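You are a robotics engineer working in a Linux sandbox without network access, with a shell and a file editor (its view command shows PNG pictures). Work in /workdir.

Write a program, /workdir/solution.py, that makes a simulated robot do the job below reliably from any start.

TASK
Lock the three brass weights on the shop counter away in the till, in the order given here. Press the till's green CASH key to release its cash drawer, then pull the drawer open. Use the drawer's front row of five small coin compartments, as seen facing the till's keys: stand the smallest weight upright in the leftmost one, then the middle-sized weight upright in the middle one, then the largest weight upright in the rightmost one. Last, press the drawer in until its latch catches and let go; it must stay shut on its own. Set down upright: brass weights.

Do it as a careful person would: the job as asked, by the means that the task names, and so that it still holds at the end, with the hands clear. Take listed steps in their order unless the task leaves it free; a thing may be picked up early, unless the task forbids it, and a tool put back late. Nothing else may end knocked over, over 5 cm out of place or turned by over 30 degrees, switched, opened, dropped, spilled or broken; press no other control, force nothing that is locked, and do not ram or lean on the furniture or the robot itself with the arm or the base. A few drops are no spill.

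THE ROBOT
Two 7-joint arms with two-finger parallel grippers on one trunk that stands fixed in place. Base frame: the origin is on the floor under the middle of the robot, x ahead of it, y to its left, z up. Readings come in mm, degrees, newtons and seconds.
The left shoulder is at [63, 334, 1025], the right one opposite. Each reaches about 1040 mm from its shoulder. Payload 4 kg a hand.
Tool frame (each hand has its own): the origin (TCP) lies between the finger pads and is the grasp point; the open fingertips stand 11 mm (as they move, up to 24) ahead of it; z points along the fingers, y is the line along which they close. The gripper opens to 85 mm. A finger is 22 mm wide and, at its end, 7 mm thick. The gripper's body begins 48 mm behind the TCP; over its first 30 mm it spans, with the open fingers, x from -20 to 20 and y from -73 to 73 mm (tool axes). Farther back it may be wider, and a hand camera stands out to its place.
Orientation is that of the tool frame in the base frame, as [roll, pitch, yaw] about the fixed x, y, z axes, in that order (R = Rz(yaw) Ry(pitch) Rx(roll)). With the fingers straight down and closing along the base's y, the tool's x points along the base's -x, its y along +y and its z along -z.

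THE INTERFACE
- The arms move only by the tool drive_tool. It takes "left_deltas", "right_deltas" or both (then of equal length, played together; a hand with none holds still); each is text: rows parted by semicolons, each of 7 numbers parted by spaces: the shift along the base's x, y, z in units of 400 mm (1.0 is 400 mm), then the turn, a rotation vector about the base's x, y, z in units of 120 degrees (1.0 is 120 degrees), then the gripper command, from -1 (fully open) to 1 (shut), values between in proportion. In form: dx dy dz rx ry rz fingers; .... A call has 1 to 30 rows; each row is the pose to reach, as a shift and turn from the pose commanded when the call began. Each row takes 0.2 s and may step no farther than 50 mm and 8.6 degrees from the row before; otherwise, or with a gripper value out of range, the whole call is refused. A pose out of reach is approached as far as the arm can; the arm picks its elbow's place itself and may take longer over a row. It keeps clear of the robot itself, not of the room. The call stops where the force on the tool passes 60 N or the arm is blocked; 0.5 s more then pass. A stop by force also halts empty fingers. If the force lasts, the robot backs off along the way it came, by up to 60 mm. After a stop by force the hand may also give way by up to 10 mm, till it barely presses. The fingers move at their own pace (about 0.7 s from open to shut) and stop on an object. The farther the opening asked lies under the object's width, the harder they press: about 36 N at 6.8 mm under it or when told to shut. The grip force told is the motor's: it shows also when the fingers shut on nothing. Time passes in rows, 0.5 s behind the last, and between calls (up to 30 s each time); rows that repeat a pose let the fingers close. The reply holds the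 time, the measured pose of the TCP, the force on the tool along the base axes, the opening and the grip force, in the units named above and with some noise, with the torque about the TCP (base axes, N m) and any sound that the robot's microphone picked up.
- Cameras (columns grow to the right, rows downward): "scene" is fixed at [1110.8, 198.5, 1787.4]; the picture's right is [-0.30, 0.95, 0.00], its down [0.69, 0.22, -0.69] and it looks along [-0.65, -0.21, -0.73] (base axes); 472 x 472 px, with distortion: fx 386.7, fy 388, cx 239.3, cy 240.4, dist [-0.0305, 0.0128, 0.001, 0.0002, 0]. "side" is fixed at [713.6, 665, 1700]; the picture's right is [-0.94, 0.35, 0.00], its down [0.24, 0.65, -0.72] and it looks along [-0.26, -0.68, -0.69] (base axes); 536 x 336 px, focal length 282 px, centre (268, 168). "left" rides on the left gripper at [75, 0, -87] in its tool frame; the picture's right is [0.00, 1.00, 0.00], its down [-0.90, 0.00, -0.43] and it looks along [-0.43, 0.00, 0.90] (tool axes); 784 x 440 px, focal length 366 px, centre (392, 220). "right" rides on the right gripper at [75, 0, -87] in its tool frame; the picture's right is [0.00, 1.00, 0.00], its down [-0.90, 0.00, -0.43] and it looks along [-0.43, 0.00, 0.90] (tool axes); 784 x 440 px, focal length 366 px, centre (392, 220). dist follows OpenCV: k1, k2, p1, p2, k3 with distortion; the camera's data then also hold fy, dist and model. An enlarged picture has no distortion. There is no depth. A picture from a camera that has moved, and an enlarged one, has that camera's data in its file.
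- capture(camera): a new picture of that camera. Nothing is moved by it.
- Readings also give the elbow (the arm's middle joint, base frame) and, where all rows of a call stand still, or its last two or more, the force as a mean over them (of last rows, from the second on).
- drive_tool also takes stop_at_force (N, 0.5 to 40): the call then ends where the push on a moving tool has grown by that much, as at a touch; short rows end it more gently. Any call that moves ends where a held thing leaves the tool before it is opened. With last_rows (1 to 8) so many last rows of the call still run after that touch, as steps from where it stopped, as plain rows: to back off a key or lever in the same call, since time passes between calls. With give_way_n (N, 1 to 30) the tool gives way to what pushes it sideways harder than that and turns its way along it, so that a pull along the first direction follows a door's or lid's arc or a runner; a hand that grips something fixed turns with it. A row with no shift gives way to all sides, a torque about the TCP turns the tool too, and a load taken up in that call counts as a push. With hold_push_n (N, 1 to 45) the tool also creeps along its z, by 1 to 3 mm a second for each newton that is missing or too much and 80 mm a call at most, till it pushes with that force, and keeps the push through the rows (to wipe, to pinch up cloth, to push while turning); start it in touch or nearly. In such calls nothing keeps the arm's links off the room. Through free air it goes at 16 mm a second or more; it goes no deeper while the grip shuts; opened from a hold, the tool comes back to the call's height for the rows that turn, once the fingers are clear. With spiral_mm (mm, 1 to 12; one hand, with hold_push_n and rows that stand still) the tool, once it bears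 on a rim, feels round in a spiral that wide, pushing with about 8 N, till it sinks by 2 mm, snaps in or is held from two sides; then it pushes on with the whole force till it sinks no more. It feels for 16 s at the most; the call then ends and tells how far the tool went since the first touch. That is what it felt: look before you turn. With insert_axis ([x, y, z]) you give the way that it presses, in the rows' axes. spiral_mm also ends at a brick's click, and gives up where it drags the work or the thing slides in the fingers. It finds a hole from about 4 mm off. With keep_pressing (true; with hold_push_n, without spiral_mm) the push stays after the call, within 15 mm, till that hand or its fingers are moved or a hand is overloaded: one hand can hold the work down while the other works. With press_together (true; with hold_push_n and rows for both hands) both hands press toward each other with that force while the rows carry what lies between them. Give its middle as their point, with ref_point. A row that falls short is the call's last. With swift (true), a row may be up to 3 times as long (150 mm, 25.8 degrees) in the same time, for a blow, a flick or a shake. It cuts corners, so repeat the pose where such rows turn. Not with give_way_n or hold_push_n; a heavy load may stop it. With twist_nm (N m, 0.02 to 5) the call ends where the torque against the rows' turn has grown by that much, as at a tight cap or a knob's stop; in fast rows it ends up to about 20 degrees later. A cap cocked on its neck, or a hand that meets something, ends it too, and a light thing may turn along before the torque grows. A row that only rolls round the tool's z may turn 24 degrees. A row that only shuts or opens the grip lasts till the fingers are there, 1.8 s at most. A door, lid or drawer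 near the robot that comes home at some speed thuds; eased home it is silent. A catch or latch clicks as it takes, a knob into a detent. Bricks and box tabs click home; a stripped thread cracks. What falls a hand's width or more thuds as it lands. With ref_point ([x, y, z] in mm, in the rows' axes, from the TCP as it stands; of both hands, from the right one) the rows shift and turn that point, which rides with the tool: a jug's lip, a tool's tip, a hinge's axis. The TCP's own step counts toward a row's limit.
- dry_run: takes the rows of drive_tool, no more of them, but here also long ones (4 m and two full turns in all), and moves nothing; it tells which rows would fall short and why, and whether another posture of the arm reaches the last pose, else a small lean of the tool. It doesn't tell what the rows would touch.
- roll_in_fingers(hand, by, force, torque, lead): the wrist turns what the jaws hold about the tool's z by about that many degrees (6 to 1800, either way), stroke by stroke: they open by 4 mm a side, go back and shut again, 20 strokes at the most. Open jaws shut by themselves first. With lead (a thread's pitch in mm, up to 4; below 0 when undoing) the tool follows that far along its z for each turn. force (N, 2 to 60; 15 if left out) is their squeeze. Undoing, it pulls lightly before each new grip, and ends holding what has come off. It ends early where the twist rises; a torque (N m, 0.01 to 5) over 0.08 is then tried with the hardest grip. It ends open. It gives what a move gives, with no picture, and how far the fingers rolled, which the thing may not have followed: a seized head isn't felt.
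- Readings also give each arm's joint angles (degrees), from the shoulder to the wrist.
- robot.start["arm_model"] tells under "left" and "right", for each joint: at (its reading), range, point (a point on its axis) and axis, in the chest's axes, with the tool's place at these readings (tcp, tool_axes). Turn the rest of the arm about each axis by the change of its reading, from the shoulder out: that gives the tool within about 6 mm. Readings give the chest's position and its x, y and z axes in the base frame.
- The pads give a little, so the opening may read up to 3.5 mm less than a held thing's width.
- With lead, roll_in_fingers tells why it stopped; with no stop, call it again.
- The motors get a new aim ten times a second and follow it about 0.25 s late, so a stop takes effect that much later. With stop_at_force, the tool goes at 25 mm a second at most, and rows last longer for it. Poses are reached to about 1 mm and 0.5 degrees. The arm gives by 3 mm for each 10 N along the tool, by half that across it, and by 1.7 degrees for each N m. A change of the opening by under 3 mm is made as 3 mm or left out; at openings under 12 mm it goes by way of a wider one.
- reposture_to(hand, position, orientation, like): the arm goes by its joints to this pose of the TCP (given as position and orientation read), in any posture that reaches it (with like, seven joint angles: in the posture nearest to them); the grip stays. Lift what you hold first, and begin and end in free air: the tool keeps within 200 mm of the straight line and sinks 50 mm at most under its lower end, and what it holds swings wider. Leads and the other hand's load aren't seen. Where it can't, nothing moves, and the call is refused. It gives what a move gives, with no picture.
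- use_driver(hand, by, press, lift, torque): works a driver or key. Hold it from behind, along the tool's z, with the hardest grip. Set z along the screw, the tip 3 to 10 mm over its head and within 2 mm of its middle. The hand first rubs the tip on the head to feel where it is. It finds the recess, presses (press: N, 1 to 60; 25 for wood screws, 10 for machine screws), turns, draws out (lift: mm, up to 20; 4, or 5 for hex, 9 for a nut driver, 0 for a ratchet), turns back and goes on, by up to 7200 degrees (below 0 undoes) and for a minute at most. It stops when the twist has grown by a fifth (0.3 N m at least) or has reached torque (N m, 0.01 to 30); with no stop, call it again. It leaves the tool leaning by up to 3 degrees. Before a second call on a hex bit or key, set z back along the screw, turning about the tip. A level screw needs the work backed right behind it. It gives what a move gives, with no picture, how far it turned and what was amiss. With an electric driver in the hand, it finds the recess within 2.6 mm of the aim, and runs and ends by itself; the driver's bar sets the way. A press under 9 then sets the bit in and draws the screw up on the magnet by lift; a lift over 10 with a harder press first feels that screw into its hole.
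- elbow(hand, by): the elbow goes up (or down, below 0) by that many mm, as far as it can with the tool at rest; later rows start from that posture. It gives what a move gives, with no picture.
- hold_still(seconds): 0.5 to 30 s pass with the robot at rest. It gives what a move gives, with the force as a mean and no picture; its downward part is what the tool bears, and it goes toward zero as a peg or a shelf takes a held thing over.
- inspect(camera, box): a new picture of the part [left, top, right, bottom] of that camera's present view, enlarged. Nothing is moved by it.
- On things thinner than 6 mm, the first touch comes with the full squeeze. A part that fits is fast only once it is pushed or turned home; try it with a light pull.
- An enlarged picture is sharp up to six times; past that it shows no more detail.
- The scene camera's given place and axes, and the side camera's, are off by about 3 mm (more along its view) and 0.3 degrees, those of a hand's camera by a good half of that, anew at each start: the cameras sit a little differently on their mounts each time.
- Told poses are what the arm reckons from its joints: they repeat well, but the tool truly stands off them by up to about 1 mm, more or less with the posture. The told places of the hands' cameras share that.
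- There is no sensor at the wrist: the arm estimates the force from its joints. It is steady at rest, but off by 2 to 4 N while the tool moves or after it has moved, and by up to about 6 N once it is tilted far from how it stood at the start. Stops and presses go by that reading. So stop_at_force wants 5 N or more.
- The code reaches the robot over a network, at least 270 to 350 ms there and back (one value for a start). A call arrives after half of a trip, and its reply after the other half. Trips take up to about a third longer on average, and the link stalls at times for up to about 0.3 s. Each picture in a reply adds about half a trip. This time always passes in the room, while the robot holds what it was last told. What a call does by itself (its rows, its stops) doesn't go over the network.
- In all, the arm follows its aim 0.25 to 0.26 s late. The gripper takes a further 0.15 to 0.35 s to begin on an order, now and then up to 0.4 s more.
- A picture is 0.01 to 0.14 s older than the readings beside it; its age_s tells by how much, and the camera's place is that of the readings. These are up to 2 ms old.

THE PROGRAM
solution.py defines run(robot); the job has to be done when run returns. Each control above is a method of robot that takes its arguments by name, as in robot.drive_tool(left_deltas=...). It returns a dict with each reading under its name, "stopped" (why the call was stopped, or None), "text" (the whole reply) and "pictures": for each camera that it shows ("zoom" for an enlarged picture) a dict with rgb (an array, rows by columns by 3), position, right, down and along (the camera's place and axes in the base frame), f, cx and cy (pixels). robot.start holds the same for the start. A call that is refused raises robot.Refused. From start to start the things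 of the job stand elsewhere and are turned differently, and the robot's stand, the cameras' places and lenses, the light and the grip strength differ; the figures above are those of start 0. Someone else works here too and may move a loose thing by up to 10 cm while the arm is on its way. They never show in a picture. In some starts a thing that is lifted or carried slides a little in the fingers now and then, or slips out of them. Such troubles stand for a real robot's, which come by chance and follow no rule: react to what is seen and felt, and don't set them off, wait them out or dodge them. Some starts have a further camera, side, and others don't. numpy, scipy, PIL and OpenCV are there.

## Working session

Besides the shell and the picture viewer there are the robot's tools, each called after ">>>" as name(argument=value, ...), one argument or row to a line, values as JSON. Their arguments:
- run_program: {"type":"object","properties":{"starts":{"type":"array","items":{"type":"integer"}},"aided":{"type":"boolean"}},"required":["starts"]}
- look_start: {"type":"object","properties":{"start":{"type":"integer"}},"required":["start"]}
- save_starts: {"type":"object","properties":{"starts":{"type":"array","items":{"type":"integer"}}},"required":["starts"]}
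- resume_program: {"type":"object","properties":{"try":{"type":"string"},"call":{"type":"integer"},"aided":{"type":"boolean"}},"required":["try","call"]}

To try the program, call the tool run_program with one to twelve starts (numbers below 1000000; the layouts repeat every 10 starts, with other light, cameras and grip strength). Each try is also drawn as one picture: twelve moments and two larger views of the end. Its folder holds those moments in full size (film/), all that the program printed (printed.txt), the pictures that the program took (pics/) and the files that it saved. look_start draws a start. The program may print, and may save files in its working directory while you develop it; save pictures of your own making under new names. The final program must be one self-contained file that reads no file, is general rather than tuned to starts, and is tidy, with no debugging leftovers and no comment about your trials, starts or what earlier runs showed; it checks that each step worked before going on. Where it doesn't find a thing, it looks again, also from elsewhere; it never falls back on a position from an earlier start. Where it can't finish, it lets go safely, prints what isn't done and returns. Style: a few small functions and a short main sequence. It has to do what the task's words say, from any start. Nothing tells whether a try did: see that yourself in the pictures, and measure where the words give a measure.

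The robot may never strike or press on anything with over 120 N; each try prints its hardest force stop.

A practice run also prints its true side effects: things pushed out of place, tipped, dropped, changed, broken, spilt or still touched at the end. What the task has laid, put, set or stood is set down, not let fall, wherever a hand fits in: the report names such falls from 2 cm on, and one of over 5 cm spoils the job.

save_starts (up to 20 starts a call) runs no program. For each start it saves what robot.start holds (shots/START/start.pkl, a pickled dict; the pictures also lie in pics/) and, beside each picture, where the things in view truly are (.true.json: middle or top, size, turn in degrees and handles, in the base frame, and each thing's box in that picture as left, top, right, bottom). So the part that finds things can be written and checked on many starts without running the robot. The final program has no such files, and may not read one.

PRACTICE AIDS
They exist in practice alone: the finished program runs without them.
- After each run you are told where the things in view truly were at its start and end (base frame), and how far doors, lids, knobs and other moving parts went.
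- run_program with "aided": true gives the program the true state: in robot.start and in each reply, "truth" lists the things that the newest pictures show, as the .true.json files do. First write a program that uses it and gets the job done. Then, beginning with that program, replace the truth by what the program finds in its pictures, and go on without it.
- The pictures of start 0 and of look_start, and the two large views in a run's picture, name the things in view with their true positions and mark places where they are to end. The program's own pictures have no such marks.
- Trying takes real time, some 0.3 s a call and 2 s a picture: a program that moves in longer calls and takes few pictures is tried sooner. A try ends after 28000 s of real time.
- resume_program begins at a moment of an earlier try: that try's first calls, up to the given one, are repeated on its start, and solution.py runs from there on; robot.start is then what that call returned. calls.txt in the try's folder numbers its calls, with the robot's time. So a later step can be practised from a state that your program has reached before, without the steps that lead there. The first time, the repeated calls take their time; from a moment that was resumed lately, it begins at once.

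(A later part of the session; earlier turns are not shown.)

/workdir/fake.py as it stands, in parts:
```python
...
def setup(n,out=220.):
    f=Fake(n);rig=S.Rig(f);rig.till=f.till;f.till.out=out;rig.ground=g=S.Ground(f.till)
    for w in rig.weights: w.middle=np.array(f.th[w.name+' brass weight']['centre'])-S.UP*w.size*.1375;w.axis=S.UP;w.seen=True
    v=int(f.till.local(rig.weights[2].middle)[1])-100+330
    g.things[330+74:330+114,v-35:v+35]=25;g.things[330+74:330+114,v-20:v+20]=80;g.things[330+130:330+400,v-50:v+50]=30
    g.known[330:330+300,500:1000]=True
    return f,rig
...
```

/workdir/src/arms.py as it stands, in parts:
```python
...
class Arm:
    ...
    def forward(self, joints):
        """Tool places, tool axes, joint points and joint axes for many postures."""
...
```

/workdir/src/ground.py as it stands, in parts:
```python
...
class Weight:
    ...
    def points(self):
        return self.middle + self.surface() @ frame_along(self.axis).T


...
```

```bash
cd /workdir && grep -v "^  drive\|^  repose\|^PIC" runs/011_start4/log.txt | cut -c1-330 | head -80
```

```text
chosen left 100 10.8 12.0 133 [141]
chosen left 25 6.5 17.3 133 [141]
chosen left 36 -5.1 26.9 133 [141]
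keypad left [ 649.4  343.1 1044.6] [506.2 266.8 878.3  44.9]
keypad left [ 649.   343.5 1044.5] [505.8 267.2 878.2  44.9]
keypad left [ 648.4  343.5 1045. ] [505.4 266.9 878.7  45. ]
chosen right 100 2.1 12.0 29 [29]
chosen right 129 3.7 19.6 29 [29]
chosen right 140 -3.0 26.7 29 [29]
keypad right [ 649.6  345.  1039.6] [506.  269.4 873.3  44.6]
keypad right [ 650.   345.4 1039.7] [506.3 269.9 873.4  44.6]
keypad right [ 649.7  344.9 1040.7] [505.9 269.7 874.4  44.5]
till [505.9 267.5 877. ] 44.74299209492332 [-0.1 -0.2  1.4  0.9  0.5 -3.5] [-0.4 -0.2 -0.  -0.2 -0.   0.1  0.1  0.3 -0.6  0.1  0.1  0.5 -0.2 -0.2  0.5  0.6  0.1 -0.5]
chosen left 47 16.6 0.0 68 [48, 20]
click True
chosen right 36 12.0 4.0 57 [54, 54]
chosen left 4 16.1 0.0 16 [18, 0]
out 220.33491800969614
chosen left 5 -1.3 25.0 174 [481, 14]
  fit [121.6 209.   19. ] 25 25.1 0.93 [121.5 210.3  13.8] [ 0. -0.  1.]
LOOK [140. 290.  15.] out 220.3 219.2 small at [121.5 210.3  13.8] lean 0 ERR [-0.8  0.3 -2.7] true 0
chosen left 46 -9.1 16.5 127 [146, 0]
PLAN small cost 3.5 w 25 gap 49 pick [121.5 213.6  37. ] tilt 12 x [ 0.   1.  -0.2] z [-0.  -0.2 -1. ] put [-131.3  128.3   60. ] tilt 12 x [ 0.   1.  -0.2] z [-0.  -0.2 -1. ]
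there [ 0.9 -0.4] 0.955434580033291
carry [[121, 213, 37], [121, 213, 61], [116, 226, 92], [86, 233, 125], [59, 212, 154], [32, 185, 176], [10, 155, 153], [-15, 132, 122], [-47, 123, 108], [-90, 123, 118], [-127, 125, 114]]
chosen left 2 -4.1 25.0 180 [429, 30]
  fit [119.5 210.2  16. ] 24 25.1 0.91 [119.  210.6  13.8] [0. 0. 1.]
LOOK [ 96.7 233.3  30. ] out 220.3 219.2 small at [119.  210.6  13.8] lean 0 ERR [-0.8 -0.2 -2.7] true 0
chosen left 92 -7.2 28.0 138 [164, 0]
PLAN small cost 3.5 w 25 gap 49 pick [117.4 216.4  36.2] tilt 22 x [-0.2  0.9 -0.4] z [ 0.1 -0.4 -0.9] put [-132.3  119.8   59.2] tilt 22 x [ 0.5 -0.8 -0.4] z [-0.2  0.3 -0.9]
there [ 2.2 -0.8] 0.9424852356300638
carry [[118, 216, 36], [118, 216, 61], [118, 216, 111], [115, 218, 150], [104, 231, 144], [90, 235, 124], [76, 230, 143], [65, 218, 162], [54, 206, 174], [43, 193, 179], [31, 180, 179], [22, 166, 168], [14, 151, 151], [2, 138, 150], [-12, 127, 142], [-28, 120, 141], [-45, 119, 133], [-62, 118, 127], [-80, 117, 122], [-98, 116, 1
landed [-0.3  0.5  0.5] True
chosen left 13 -2.6 25.0 267 [665, 254]
  fit [-134.9  124.8   46. ] 27 25.1 0.92 [-135.   124.9   36.8] [0. 0. 1.]
LOOK [-132.1  120.1   30. ] out 220.3 219.2 small at [-135.   124.9   36.8] lean 0 ERR [ 0.2  0.1 -2.7] true 0
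chosen left 9 -1.0 25.0 172 [474, 14]
LOOK [140. 290.  15.] out 220.3 219.2 small at [-135.   124.9   36.8] lean 0 ERR [ 0.2  0.1 -2.7] true 0
chosen left 5 -0.8 25.0 174 [629, 6]
  fit [100.3 408.3  31. ] 42 42.9 0.97 [101.9 409.8  23.6] [ 0. -0.  1.]
  fit [100.8 498.3  25. ] 32 31.6 0.96 [101.8 499.2  17.4] [0. 0. 1.]
LOOK [140. 460.  15.] out 220.3 219.2 small at [-135.   124.9   36.8] lean 0 ERR [ 0.2  0.1 -2.7] true 0 middle at [101.8 499.2  17.4] lean 0 ERR [ 0.8  0.7 -3.3] true 0 large at [101.9 409.8  23.6] lean 0 ERR [-0.2  1.3 -3.5] true 0
chosen left 2296 16.0 8.2 70 [4167, 0]
PLAN middle cost 1.8 w 32 gap 56 pick [101.8 499.2  37. ] tilt 0 x [ 0.3 -1.   0. ] z [ 0.  0. -1.] put [-127.3    0.    60. ] tilt 0 x [ 0. -1.  0.] z [ 0.  0. -1.]
there [-1.3 -0.4] 0.953612827530809
carry [[102, 499, 38], [102, 499, 63], [132, 474, 73], [173, 447, 73], [205, 415, 82], [220, 369, 79], [216, 323, 84], [202, 294, 122], [180, 262, 144], [142, 242, 128], [100, 225, 121], [72, 211, 159], [42, 192, 190], [15, 160, 173], [-6, 134, 137], [-33, 107, 112], [-66, 74, 118], [-101, 39, 118], [-123, 6, 115]]
landed [ 0.3 -0.1  0.8] True
chosen left 9 -0.6 25.0 311 [565, 283]
  fit [-127.2    0.4   52. ] 34 31.6 0.93 [-127.3    0.5   40.4] [ 0. -0.  1.]
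LOOK [-127.3    0.6   30. ] out 220.3 219.2 small at [-135.   124.9   36.8] lean 0 ERR [ 0.2  0.1 -2.7] true 0 middle at [-127.3    0.5   40.4] lean 0 ERR [ 0.2  0.2 -3.3] true 0 large at [101.9 409.8  23.6] lean 0 ERR [-0.2  1.3 -3.5] true 0
chosen left 5 -1.1 25.0 171 [606, 18]
  fit [ 99.4 409.5  31. ] 40 42.9 0.94 [101.5 409.5  23.6] [0. 0. 1.]
LOOK [101.9 409.8  23.6] out 220.3 219.2 small at [-135.   124.9   36.8] lean 0 ERR [ 0.2  0.1 -2.7] true 0 middle at [-127.3    0.5   40.4] lean 0 ERR [ 0.2  0.2 -3.3] true 0 large at [101.5 409.5  23.6] lean 0 ERR [-0.3  0.8 -3.5] true 0
chosen left 1108 13.3 9.7 109 [1773, 0]
PLAN large cost 3.5 w 43 gap 67 pick [101.5 409.5  50.6] tilt 0 x [ 1.  -0.3  0. ] z [ 0.  0. -1.] put [-135.3 -125.    73.6] tilt 0 x [ 0. -1.  0.] z [ 0.  0. -1.]
there [-0.3  0.7] 0.9717218681303169
carry [[102, 409, 51], [102, 409, 76], [128, 386, 87], [159, 360, 95], [170, 318, 96], [168, 278, 108], [146, 253, 135], [109, 239, 132], [83, 224, 169], [46, 203, 174], [14, 174, 168], [-7, 142, 152], [-25, 110, 130], [-41, 71, 126], [-59, 32, 132], [-79, -7, 132], [-98, -47, 132], [-118, -86, 132], [-133, -118, 136]]
landed [ 0.3 -0.5  0. ] True
chosen left 9 -0.6 25.0 365 [431, 338]
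  fit [-134.8 -123.9   58. ] 44 42.9 0.96 [-134.9 -124.4   46.6] [ 0. -0.  1.]
LOOK [-135.5 -125.6   30. ] out 220.3 219.2 small at [-135.   124.9   36.8] lean 0 ERR [ 0.2  0.1 -2.7] true 0 middle at [-127.3    0.5   40.4] lean 0 ERR [ 0.2  0.2 -3.3] true 0 large at [-134.9 -124.4   46.6] lean 0 ERR [-0.4  0.1 -3.5] true 0
chosen left 4 17.0 4.0 19 [24, 12]
home 2.9735661368176487 True
```

```bash
cd /workdir && grep -n -A14 -m1 "^PLAN small" runs/011_start4/log.txt | cut -c1-300; for r in 010_start3 010_start8 010_start2; do echo == $r; grep -n -B1 -A1 "left the tool" runs/$r/log.txt | cut -c1-300; done; cat runs/010_start3/printed.txt | head
```

```text
79:PLAN small cost 3.5 w 25 gap 49 pick [121.5 213.6  37. ] tilt 12 x [ 0.   1.  -0.2] z [-0.  -0.2 -1. ] put [-131.3  128.3   60. ] tilt 12 x [ 0.   1.  -0.2] z [-0.  -0.2 -1. ]
80-  drive left 1 [ 398.9  462.2 1106.9] gap 49.1 F [0.2, 0.9, -2.1] 177.5 []
81-  drive left 2 [ 398.9  462.3 1106.9] gap 49.1 F [0.1, 0.8, -2.0] 178.8 []
82-  drive left 5 [ 442.3  505.3 1008.7] gap 49.1 F [0.6, -1.3, 3.6] 180.6 []
83-  drive left 13 [442.1 503.9 914.3] gap 49.1 F [1.1, -0.5, 2.0] 185.3 []
84-PIC 085_left.png 49.1 [-0.11, -0.19, 1.35] [('till c', [471.0, 230.0, 916.0], None, None, 219.2), ('small ', [445.0, 502.0, 897.0], 0, 135.0, None), ('middle', [226.0, 693.0, 902.0], 0, 135.0, None), ('large ', [290.0, 629.0, 910.0], 0, 135.0, None)]
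85-there [ 0.9 -0.4] 0.955434580033291
86-  drive left 1 [441.6 504.3 914.5] gap 23.7 F [1.2, -1.6, 1.9] 188.3 []
87-  drive left 2 [441.6 504.3 914.5] gap 23.7 F [1.0, -1.5, 1.9] 189.6 []
88-carry [[121, 213, 37], [121, 213, 61], [116, 226, 92], [86, 233, 125], [59, 212, 154], [32, 185, 176], [10, 155, 153], [-15, 132, 122], [-47, 123, 108], [-90, 123, 118], [-127, 125, 114]]
89-  drive left 21 [410.4 501.2 989.4] gap 14.0 F [0.7, 1.3, 1.1] 191.5 ['stopped in row 6 (left hand): the held thing left the tool; the commanded pose is now the measured one']
90-  drive left 6 [ 410.   501.2 1064.7] gap 17.2 F [-0.2, 0.1, 0.6] 193.5 []
91-chosen left 2 -4.1 25.0 180 [429, 30]
92-  drive left 4 [ 367.1  457.9 1106.7] gap 17.2 F [1.0, 0.4, 0.0] 197.5 []
93-  repose left [ 336.9  414.3 1107. ] [-29.6 -20.4   0.5 116.4 -13.6  62.2  34.4] [-32.8 -20.2  -1.1 116.3 -15.3  62.7  36.5] None 205.3
== 010_start3
97-TRUTH 108_left.png [('till c', [496.0, -220.0, 916.0], None, 219.1), ('small ', [419.0, -98.0, 920.0], 0, None), ('middle', [650.0, 441.0, 1011.0], 0, None), ('large ', [650.0, 350.0, 910.0], 0, None)]
98:  drive left [ 616.9  235.  1035. ] [ -2.8  34.1 -12.2  63.2  -4.2  79.2  72. ] gap 0.0 F [-0.3, -0.9, 0.9] 201.7 ['heard: thud', 'stopped in row 8 (left hand): the held thing left the tool; the commanded pose is now the measured one']
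99-  drive left [ 419.5 -221.2 1063.8] [ 48.8  45.5 -15.5  37.3   5.   88.2  31.4] gap 0.0 F [0.7, -0.7, 0.9] 206.2 []
--
143-  drive left [649.3 357.4 923.2] [-23.9  45.2  -9.7  71.4 -27.4  67.5 103.6] gap 42.8 F [0.4, -0.4, 4.2] 280.6 []
144:  drive left [ 649.6  356.2 1029.5] [-23.3  40.1  -9.7  60.6 -26.   81.1  95.3] gap 29.2 F [1.0, 2.2, 0.2] 282.6 ['stopped in row 7 (left hand): the held thing left the tool; the commanded pose is now the measured one']
145-TRUTH 157_left.png [('till c', [496.0, -220.0, 916.0], None, 219.0), ('small ', [419.0, -98.0, 920.0], 0, None), ('middle', [419.0, -223.0, 925.0], 0, None), ('large ', [594.0, 323.0, 900.0], 90, None)]
== 010_start8
64-TRUTH 071_left.png [('till c', [541.0, 230.0, 916.0], None, 219.7), ('small ', [401.0, 262.0, 1047.0], 0, None), ('middle', [296.0, 694.0, 902.0], 0, None), ('large ', [359.0, 631.0, 910.0], 0, None)]
65:  drive left [ 399.6  263.2 1007.6] [  -4.7    1.8   -8.9  113.7   -9.    55.8 -134.9] gap 0.0 F [-0.2, -1.1, 1.6] 128.6 ['heard: thud', 'stopped in row 3 (left hand): the held thing left the tool; the commanded pose is now the measured one']
66-  drive left [399.  263.4 952. ] [  -4.2    6.2   -8.9  120.7   -9.5   44.4 -133.6] gap 0.0 F [-1.0, -1.5, 1.3] 132.4 ["stopped in row 14 (left hand): the force on the tool changed by as much as was asked; the commanded pose now lies on the row's line, as far along as t"]
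--
135-  drive left [396.3 685.6 921.7] [-57.   32.3  -4.5  87.7 -10.6  62.3 103. ] gap 40.9 F [-0.1, -2.6, -1.0] 247.5 []
136:  drive left [ 396.1  685.6 1025.1] [-57.1  26.8  -4.6  76.8 -10.2  78.1 100.4] gap 17.6 F [-0.2, -2.2, -0.5] 249.5 ['stopped in row 7 (left hand): the held thing left the tool; the commanded pose is now the measured one']
137-TRUTH 147_left.png [('till c', [541.0, 230.0, 916.0], None, 219.6), ('small ', [414.0, 267.0, 915.0], 90, None), ('middle', [487.0, 176.0, 925.0], 0, None), ('large ', [394.0, 683.0, 910.0], 0, None)]
== 010_start2
```

View /workdir/runs/011_start4/film.png

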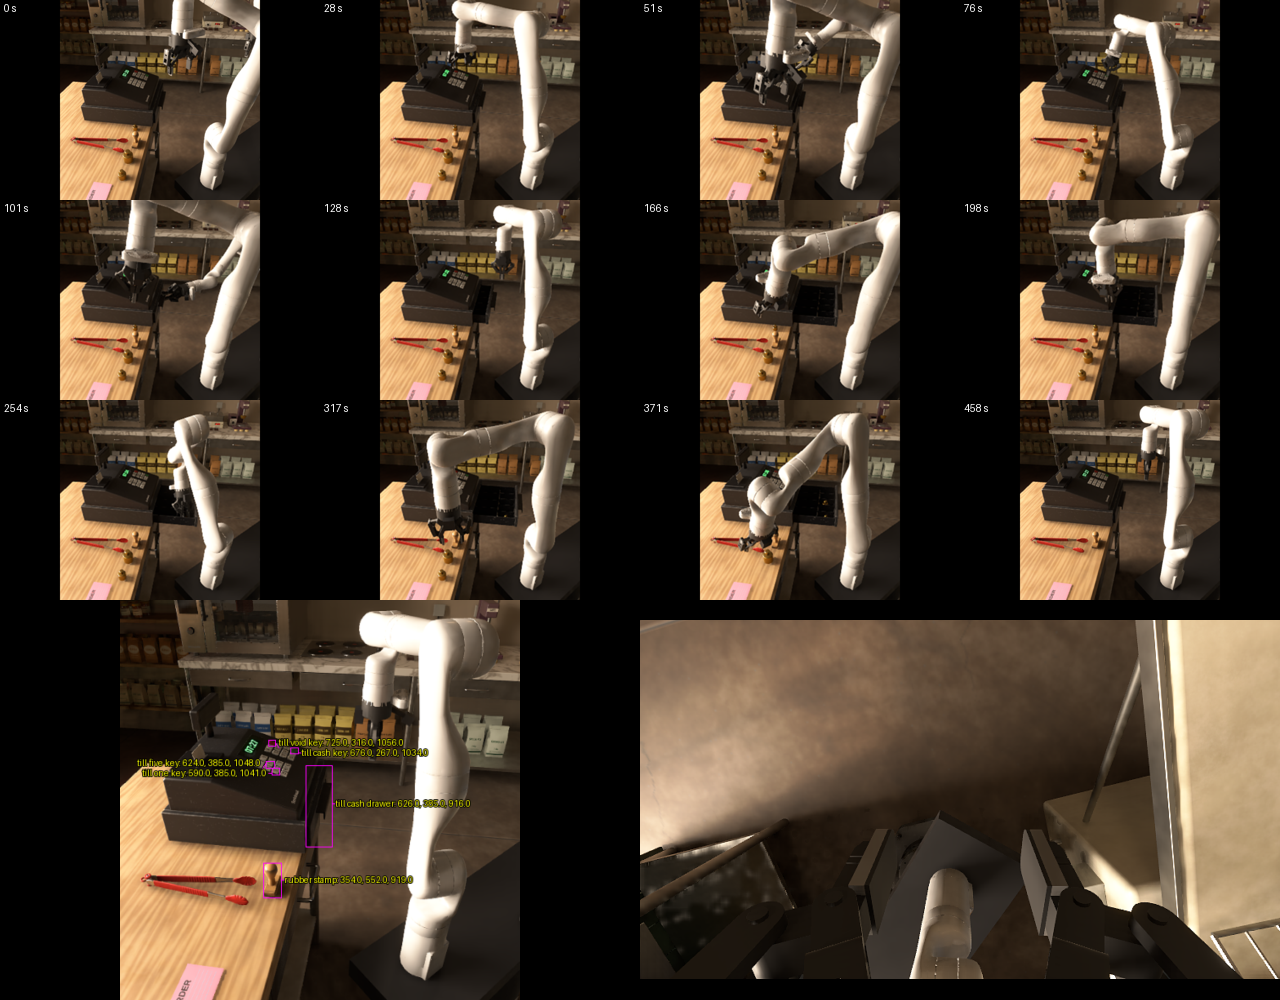

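```bash
cd /workdir && for r in runs/01[01]_start*; do echo == $r; grep -m1 "force on the tool changed" $r/log.txt | cut -c1-190; grep "^keypad\|^till" $r/log.txt | cut -c1-120; done; sed -n 1,200p src/motion.py | grep -n -A16 "def press_key"; grep -n -A16 "def press_key" src/aided.py
```

```text
== runs/010_start1
  drive right [ 709.3 -340.4 1056.3] [-0.3 35.1  2.4 58.1 -2.5 69.4  2.3] gap 0.0 F [0.5, 0.6, 1.5] 41.0 ['heard: click', "stopped in row 10 (right hand): the force on the tool changed by as
== runs/010_start2
  drive right [ 608.6 -291.7 1055.9] [ 4.2 20.9 -0.8 81.4  2.1 60.2 84.2] gap 0.0 F [-1.2, 0.4, 2.2] 39.8 ['heard: click', "stopped in row 9 (right hand): the force on the tool changed by as
== runs/010_start3
  drive left [419.3 -95.9 941.2] [  41.4   32.7   -5.8   83.1   -6.4   55.7 -133. ] gap 23.6 F [-0.6, 0.5, 3.3] 155.1 ["stopped in row 17 (left hand): the force on the tool changed by as muc
== runs/010_start6
  drive left [ 469.6 -147.3  939.1] [ 33.2  39.1 -14.5  76.2  -8.8  50.4  51.6] gap 24.8 F [-1.5, -0.5, 0.3] 135.3 ["stopped in row 17 (left hand): the force on the tool changed by as much a
== runs/010_start8
  drive left [ 738.4  262.8 1058.2] [ 5.5 40.1 -8.9 50.2 15.2 72.1 32.8] gap 0.0 F [-1.6, -2.0, 2.0] 35.0 ['heard: click', "stopped in row 9 (left hand): the force on the tool changed by as 
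== runs/010_start9
  drive right [ 608.5 -391.4 1056.3] [-5.2 21.1  4.  80.9 -4.6 60.7  9.9] gap 0.0 F [0.1, -3.5, 1.8] 33.9 ['heard: click', "stopped in row 10 (right hand): the force on the tool changed by a
== runs/011_start1
  drive right 10 [ 708.  -340.2 1055.9] gap 0.0 F [0.5, -1.1, 0.3] 76.6 ['heard: click', 'stopped in row 10 (right hand): the force on the tool changed by as much as was asked; the commanded
keypad left [ 753.1 -265.2 1042. ] [ 597.8 -218.3  875.7    0. ]
keypad left [ 752.1 -266.5 1041.5] [ 596.8 -219.4  875.2   -0. ]
keypad left [ 752.  -266.4 1041.6] [ 596.7 -219.4  875.3    0. ]
keypad right [ 755.6 -262.5 1044.4] [ 600.3 -215.5  878.1    0. ]
keypad right [ 749.6 -262.5 1042.6] [ 594.3 -215.6  876.3    0. ]
keypad right [ 748.1 -264.  1042.8] [ 592.8 -217.1  876.5    0. ]
till [ 597.  -218.7  877.2] 0.009587346871161528 [ 0.1 -1.1 -1.6  4.4  0.2 -0. ] [-0.1  0.1 -0.2  0.   0.2  0.2  0.1  0.
== runs/011_start4
  drive left 10 [ 670.2  258.8 1055.9] gap 0.0 F [-0.7, -1.8, 1.9] 76.5 ['heard: click', 'stopped in row 10 (left hand): the force on the tool changed by as much as was asked; the commanded 
keypad left [ 649.4  343.1 1044.6] [506.2 266.8 878.3  44.9]
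keypad left [ 649.   343.5 1044.5] [505.8 267.2 878.2  44.9]
keypad left [ 648.4  343.5 1045. ] [505.4 266.9 878.7  45. ]
keypad right [ 649.6  345.  1039.6] [506.  269.4 873.3  44.6]
keypad right [ 650.   345.4 1039.7] [506.3 269.9 873.4  44.6]
keypad right [ 649.7  344.9 1040.7] [505.9 269.7 874.4  44.5]
till [505.9 267.5 877. ] 44.74299209492332 [-0.1 -0.2  1.4  0.9  0.5 -3.5] [-0.4 -0.2 -0.  -0.2 -0.   0.1  0.1  0.3 -0.6
8:def press_key(rig):
9-    till = rig.till
10-    options = []
11-    stroke = till.aim(0, KEY_SLOPE, 0)[:, 2]
12-    for roll, ahead, aside in itertools.product((0, 90, 180, 270), (0, 10, 20), (-20, -10, 0, 10, 20)):
13-        tool = till.aim(0, KEY_SLOPE + ahead, 0) @ turn("x", aside) @ turn("z", roll)
14-        touch = till.world(CASH_KEY + [-2, -2, -0.6]) - tip_length(0) * tool[:, 2]
15-        path = [touch - 90 * tool[:, 2], touch - 16 * stroke, touch + 8 * stroke]
16-        options.append((np.hypot(ahead, aside) / 2, [(p, tool) for p in path]))
17-    arm, (above, near, deep) = rig.begin(options)
18-    arm.set_gap(0)
19-    arm.move(*near)
20-    arm.approach(*deep, step=3, stop_at_force=8)
21-    clicked = arm.heard_click()
22-    arm.move(*above)
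23-    return clicked
24-
```

```bash
cd /workdir && grep -n -i "out of reach" runs/011_start1/log.txt | cut -c1-260; grep -n -i -A12 "out of reach" runs/011_start1/calls.txt | head -5 | cut -c1-300; grep -h "^PIC\|^TRUTH" runs/010_start1/log.txt | head -4 | cut -c1-150; grep "^PLAN middle" runs/011_start1/log.txt | cut -c1-250; python3 -c "
from fake import *
f,rig=setup(1);a=rig.arms[0]
print(a.low,a.high);print(a.points);print(np.linalg.norm(np.diff(a.points[1:6:2],axis=0),axis=1),np.linalg.norm(a.tcp-a.points[5]))
for q4 in (0,10,20,30,40):
    q=np.array([[0,40,0,q4,0,60,0.]]);P=a.forward(q)[2][0];print(q4,np.linalg.norm(P[5]-P[1]))
"; grep -n "def \|DRAWER\|pop" src/aided.py | head -5; grep -h "cash drawer" runs/010_start1/log.txt | head -3 | cut -c1-200;  tail -12 runs/010_start1/log.txt | cut -c1-260
```

```text
136:  drive left 30 [787.2 251.1 949.9] gap 31.2 F [0.1, -0.5, 0.6] 264.4 ['left hand out of reach, approached as far as the arm can: row 7 (row 7: joint 4 at its end (1 is at the should']
TRUTH 006_right.png [('till c', [765.0, -220.0, 916.0], None, 0.0), ('small ', [720.0, 10.0, 897.0], 0, None), ('middle', [700.0, 300.0, 902.0], 0, No
TRUTH 011_left.png [('till c', [765.0, -220.0, 916.0], None, 0.0), ('small ', [720.0, 10.0, 897.0], 0, None), ('middle', [700.0, 300.0, 902.0], 0, Non
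TRUTH 039_scene.png [('till c', [696.0, -220.0, 916.0], None, 68.6), ('small ', [720.0, 10.0, 897.0], 0, None), ('middle', [700.0, 300.0, 902.0], 0, N
TRUTH 056_scene.png [('till c', [545.0, -220.0, 916.0], None, 219.9), ('small ', [720.0, 10.0, 897.0], 0, None), ('middle', [700.0, 300.0, 902.0], 0, 
PLAN middle cost 1.8 w 32 gap 56 pick [101.  522.5  36.7] tilt 12 x [ 0.5 -0.8  0.2] z [ 0.1 -0.2 -1. ] put [-126.9    3.2   59.7] tilt 12 x [-0.  -1.   0.2] z [-0.  -0.2 -1. ]
[-175. -126. -175.    2. -175. -117. -175.] [175. 126. 175. 145. 175. 117. 175.]
[[  60.   330.1  896.3]
 [  63.5  334.1 1024.7]
 [ 119.7  293.5 1223.4]
 [ 167.4  243.3 1422.2]
 [ 301.3  116.1 1519. ]
 [ 371.4   53.8 1568.2]
 [ 371.8   53.2 1400.8]]
[420.8 314.4] 309.5021001544255
0 735.1202366696184
10 732.3833316033569
20 724.1921613171004
30 710.6131764969728
40 691.7569639915104
2:def truth(robot, cam='scene'):
8:def press_key(rig):
25:def pull_lip(rig):
48:def slide_drawer(rig, out):
66:def stow(rig, name, slot):
  drive left [ 465.8 -337.5 1110. ] [  52.6   46.8   11.2   36.9  143.2  -68.4 -132. ] gap 85.2 F [0.5, -0.2, -0.2] 276.9 []
repose left [ 200.3  620.6 1259.8] [-60.7  -3.    4.4  70.6  -0.9 102.6   5. ] [-58.6  -3.2   6.1  70.8  -0.5 102.5   4.6] None 294.5
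repose right [ 332.1 -179.6 1102.9] [ 33.  -11.8  -6.8 109.5  12.3  67.2 -43. ] [ 36.4 -11.9  -4.  109.7  13.   67.3 -43.9] None 298.0
  drive right [ 332.5 -179.9 1103.2] [ 32.9 -11.9  -6.7 109.5  12.2  67.2 -42.9] gap 0.0 F [-0.2, -0.8, -1.1] 299.6 []
  drive right [ 332.5 -179.9 1103.2] [ 32.9 -11.9  -6.7 109.5  12.2  67.2 -42.9] gap 0.0 F [-0.2, -0.8, -1.0] 300.8 []
  drive right [ 332.5 -180.4  952.4] [ 30.8  -2.  -10.5 131.9  21.5  36.9 -57.2] gap 0.0 F [1.5, -0.6, -2.3] 303.1 []
  drive right [ 546.5 -180.1  953.2] [ 19.7  20.7  -2.1 103.   12.7  38.3 -30.3] gap 0.0 F [-2.3, -1.6, -1.7] 307.8 []
  drive right [ 575.9 -179.4  953.7] [ 18.2  24.1  -2.4  97.4  11.8  40.8 -27.9] gap 0.0 F [-1.9, 0.1, -1.8] 311.3 ['heard: click', "stopped in row 12 (right hand): the force on the tool changed by as much as was asked; the commanded pose now lies on the row's
home [-13.5   0.6   0.7]
TRUTH 165_scene.png [('till c', [765.0, -220.0, 916.0], None, -0.0), ('small ', [689.0, -101.0, 920.0], 0, None), ('middle', [689.0, -228.0, 925.0], 0, None), ('large ', [690.0, -345.0, 933.0], 0, None)]
  drive right [ 527.7 -180.7  952.6] [ 21.4  18.3  -1.3 107.3  14.1  35.9 -32.6] gap 0.0 F [2.5, -2.8, -2.1] 313.3 []
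  drive right [ 527.2 -179.3 1123.3] [ 19.8  10.8  -3.2  83.7   8.8  67.2 -24.9] gap 0.0 F [1.0, -2.8, 0.2] 315.6 []
```

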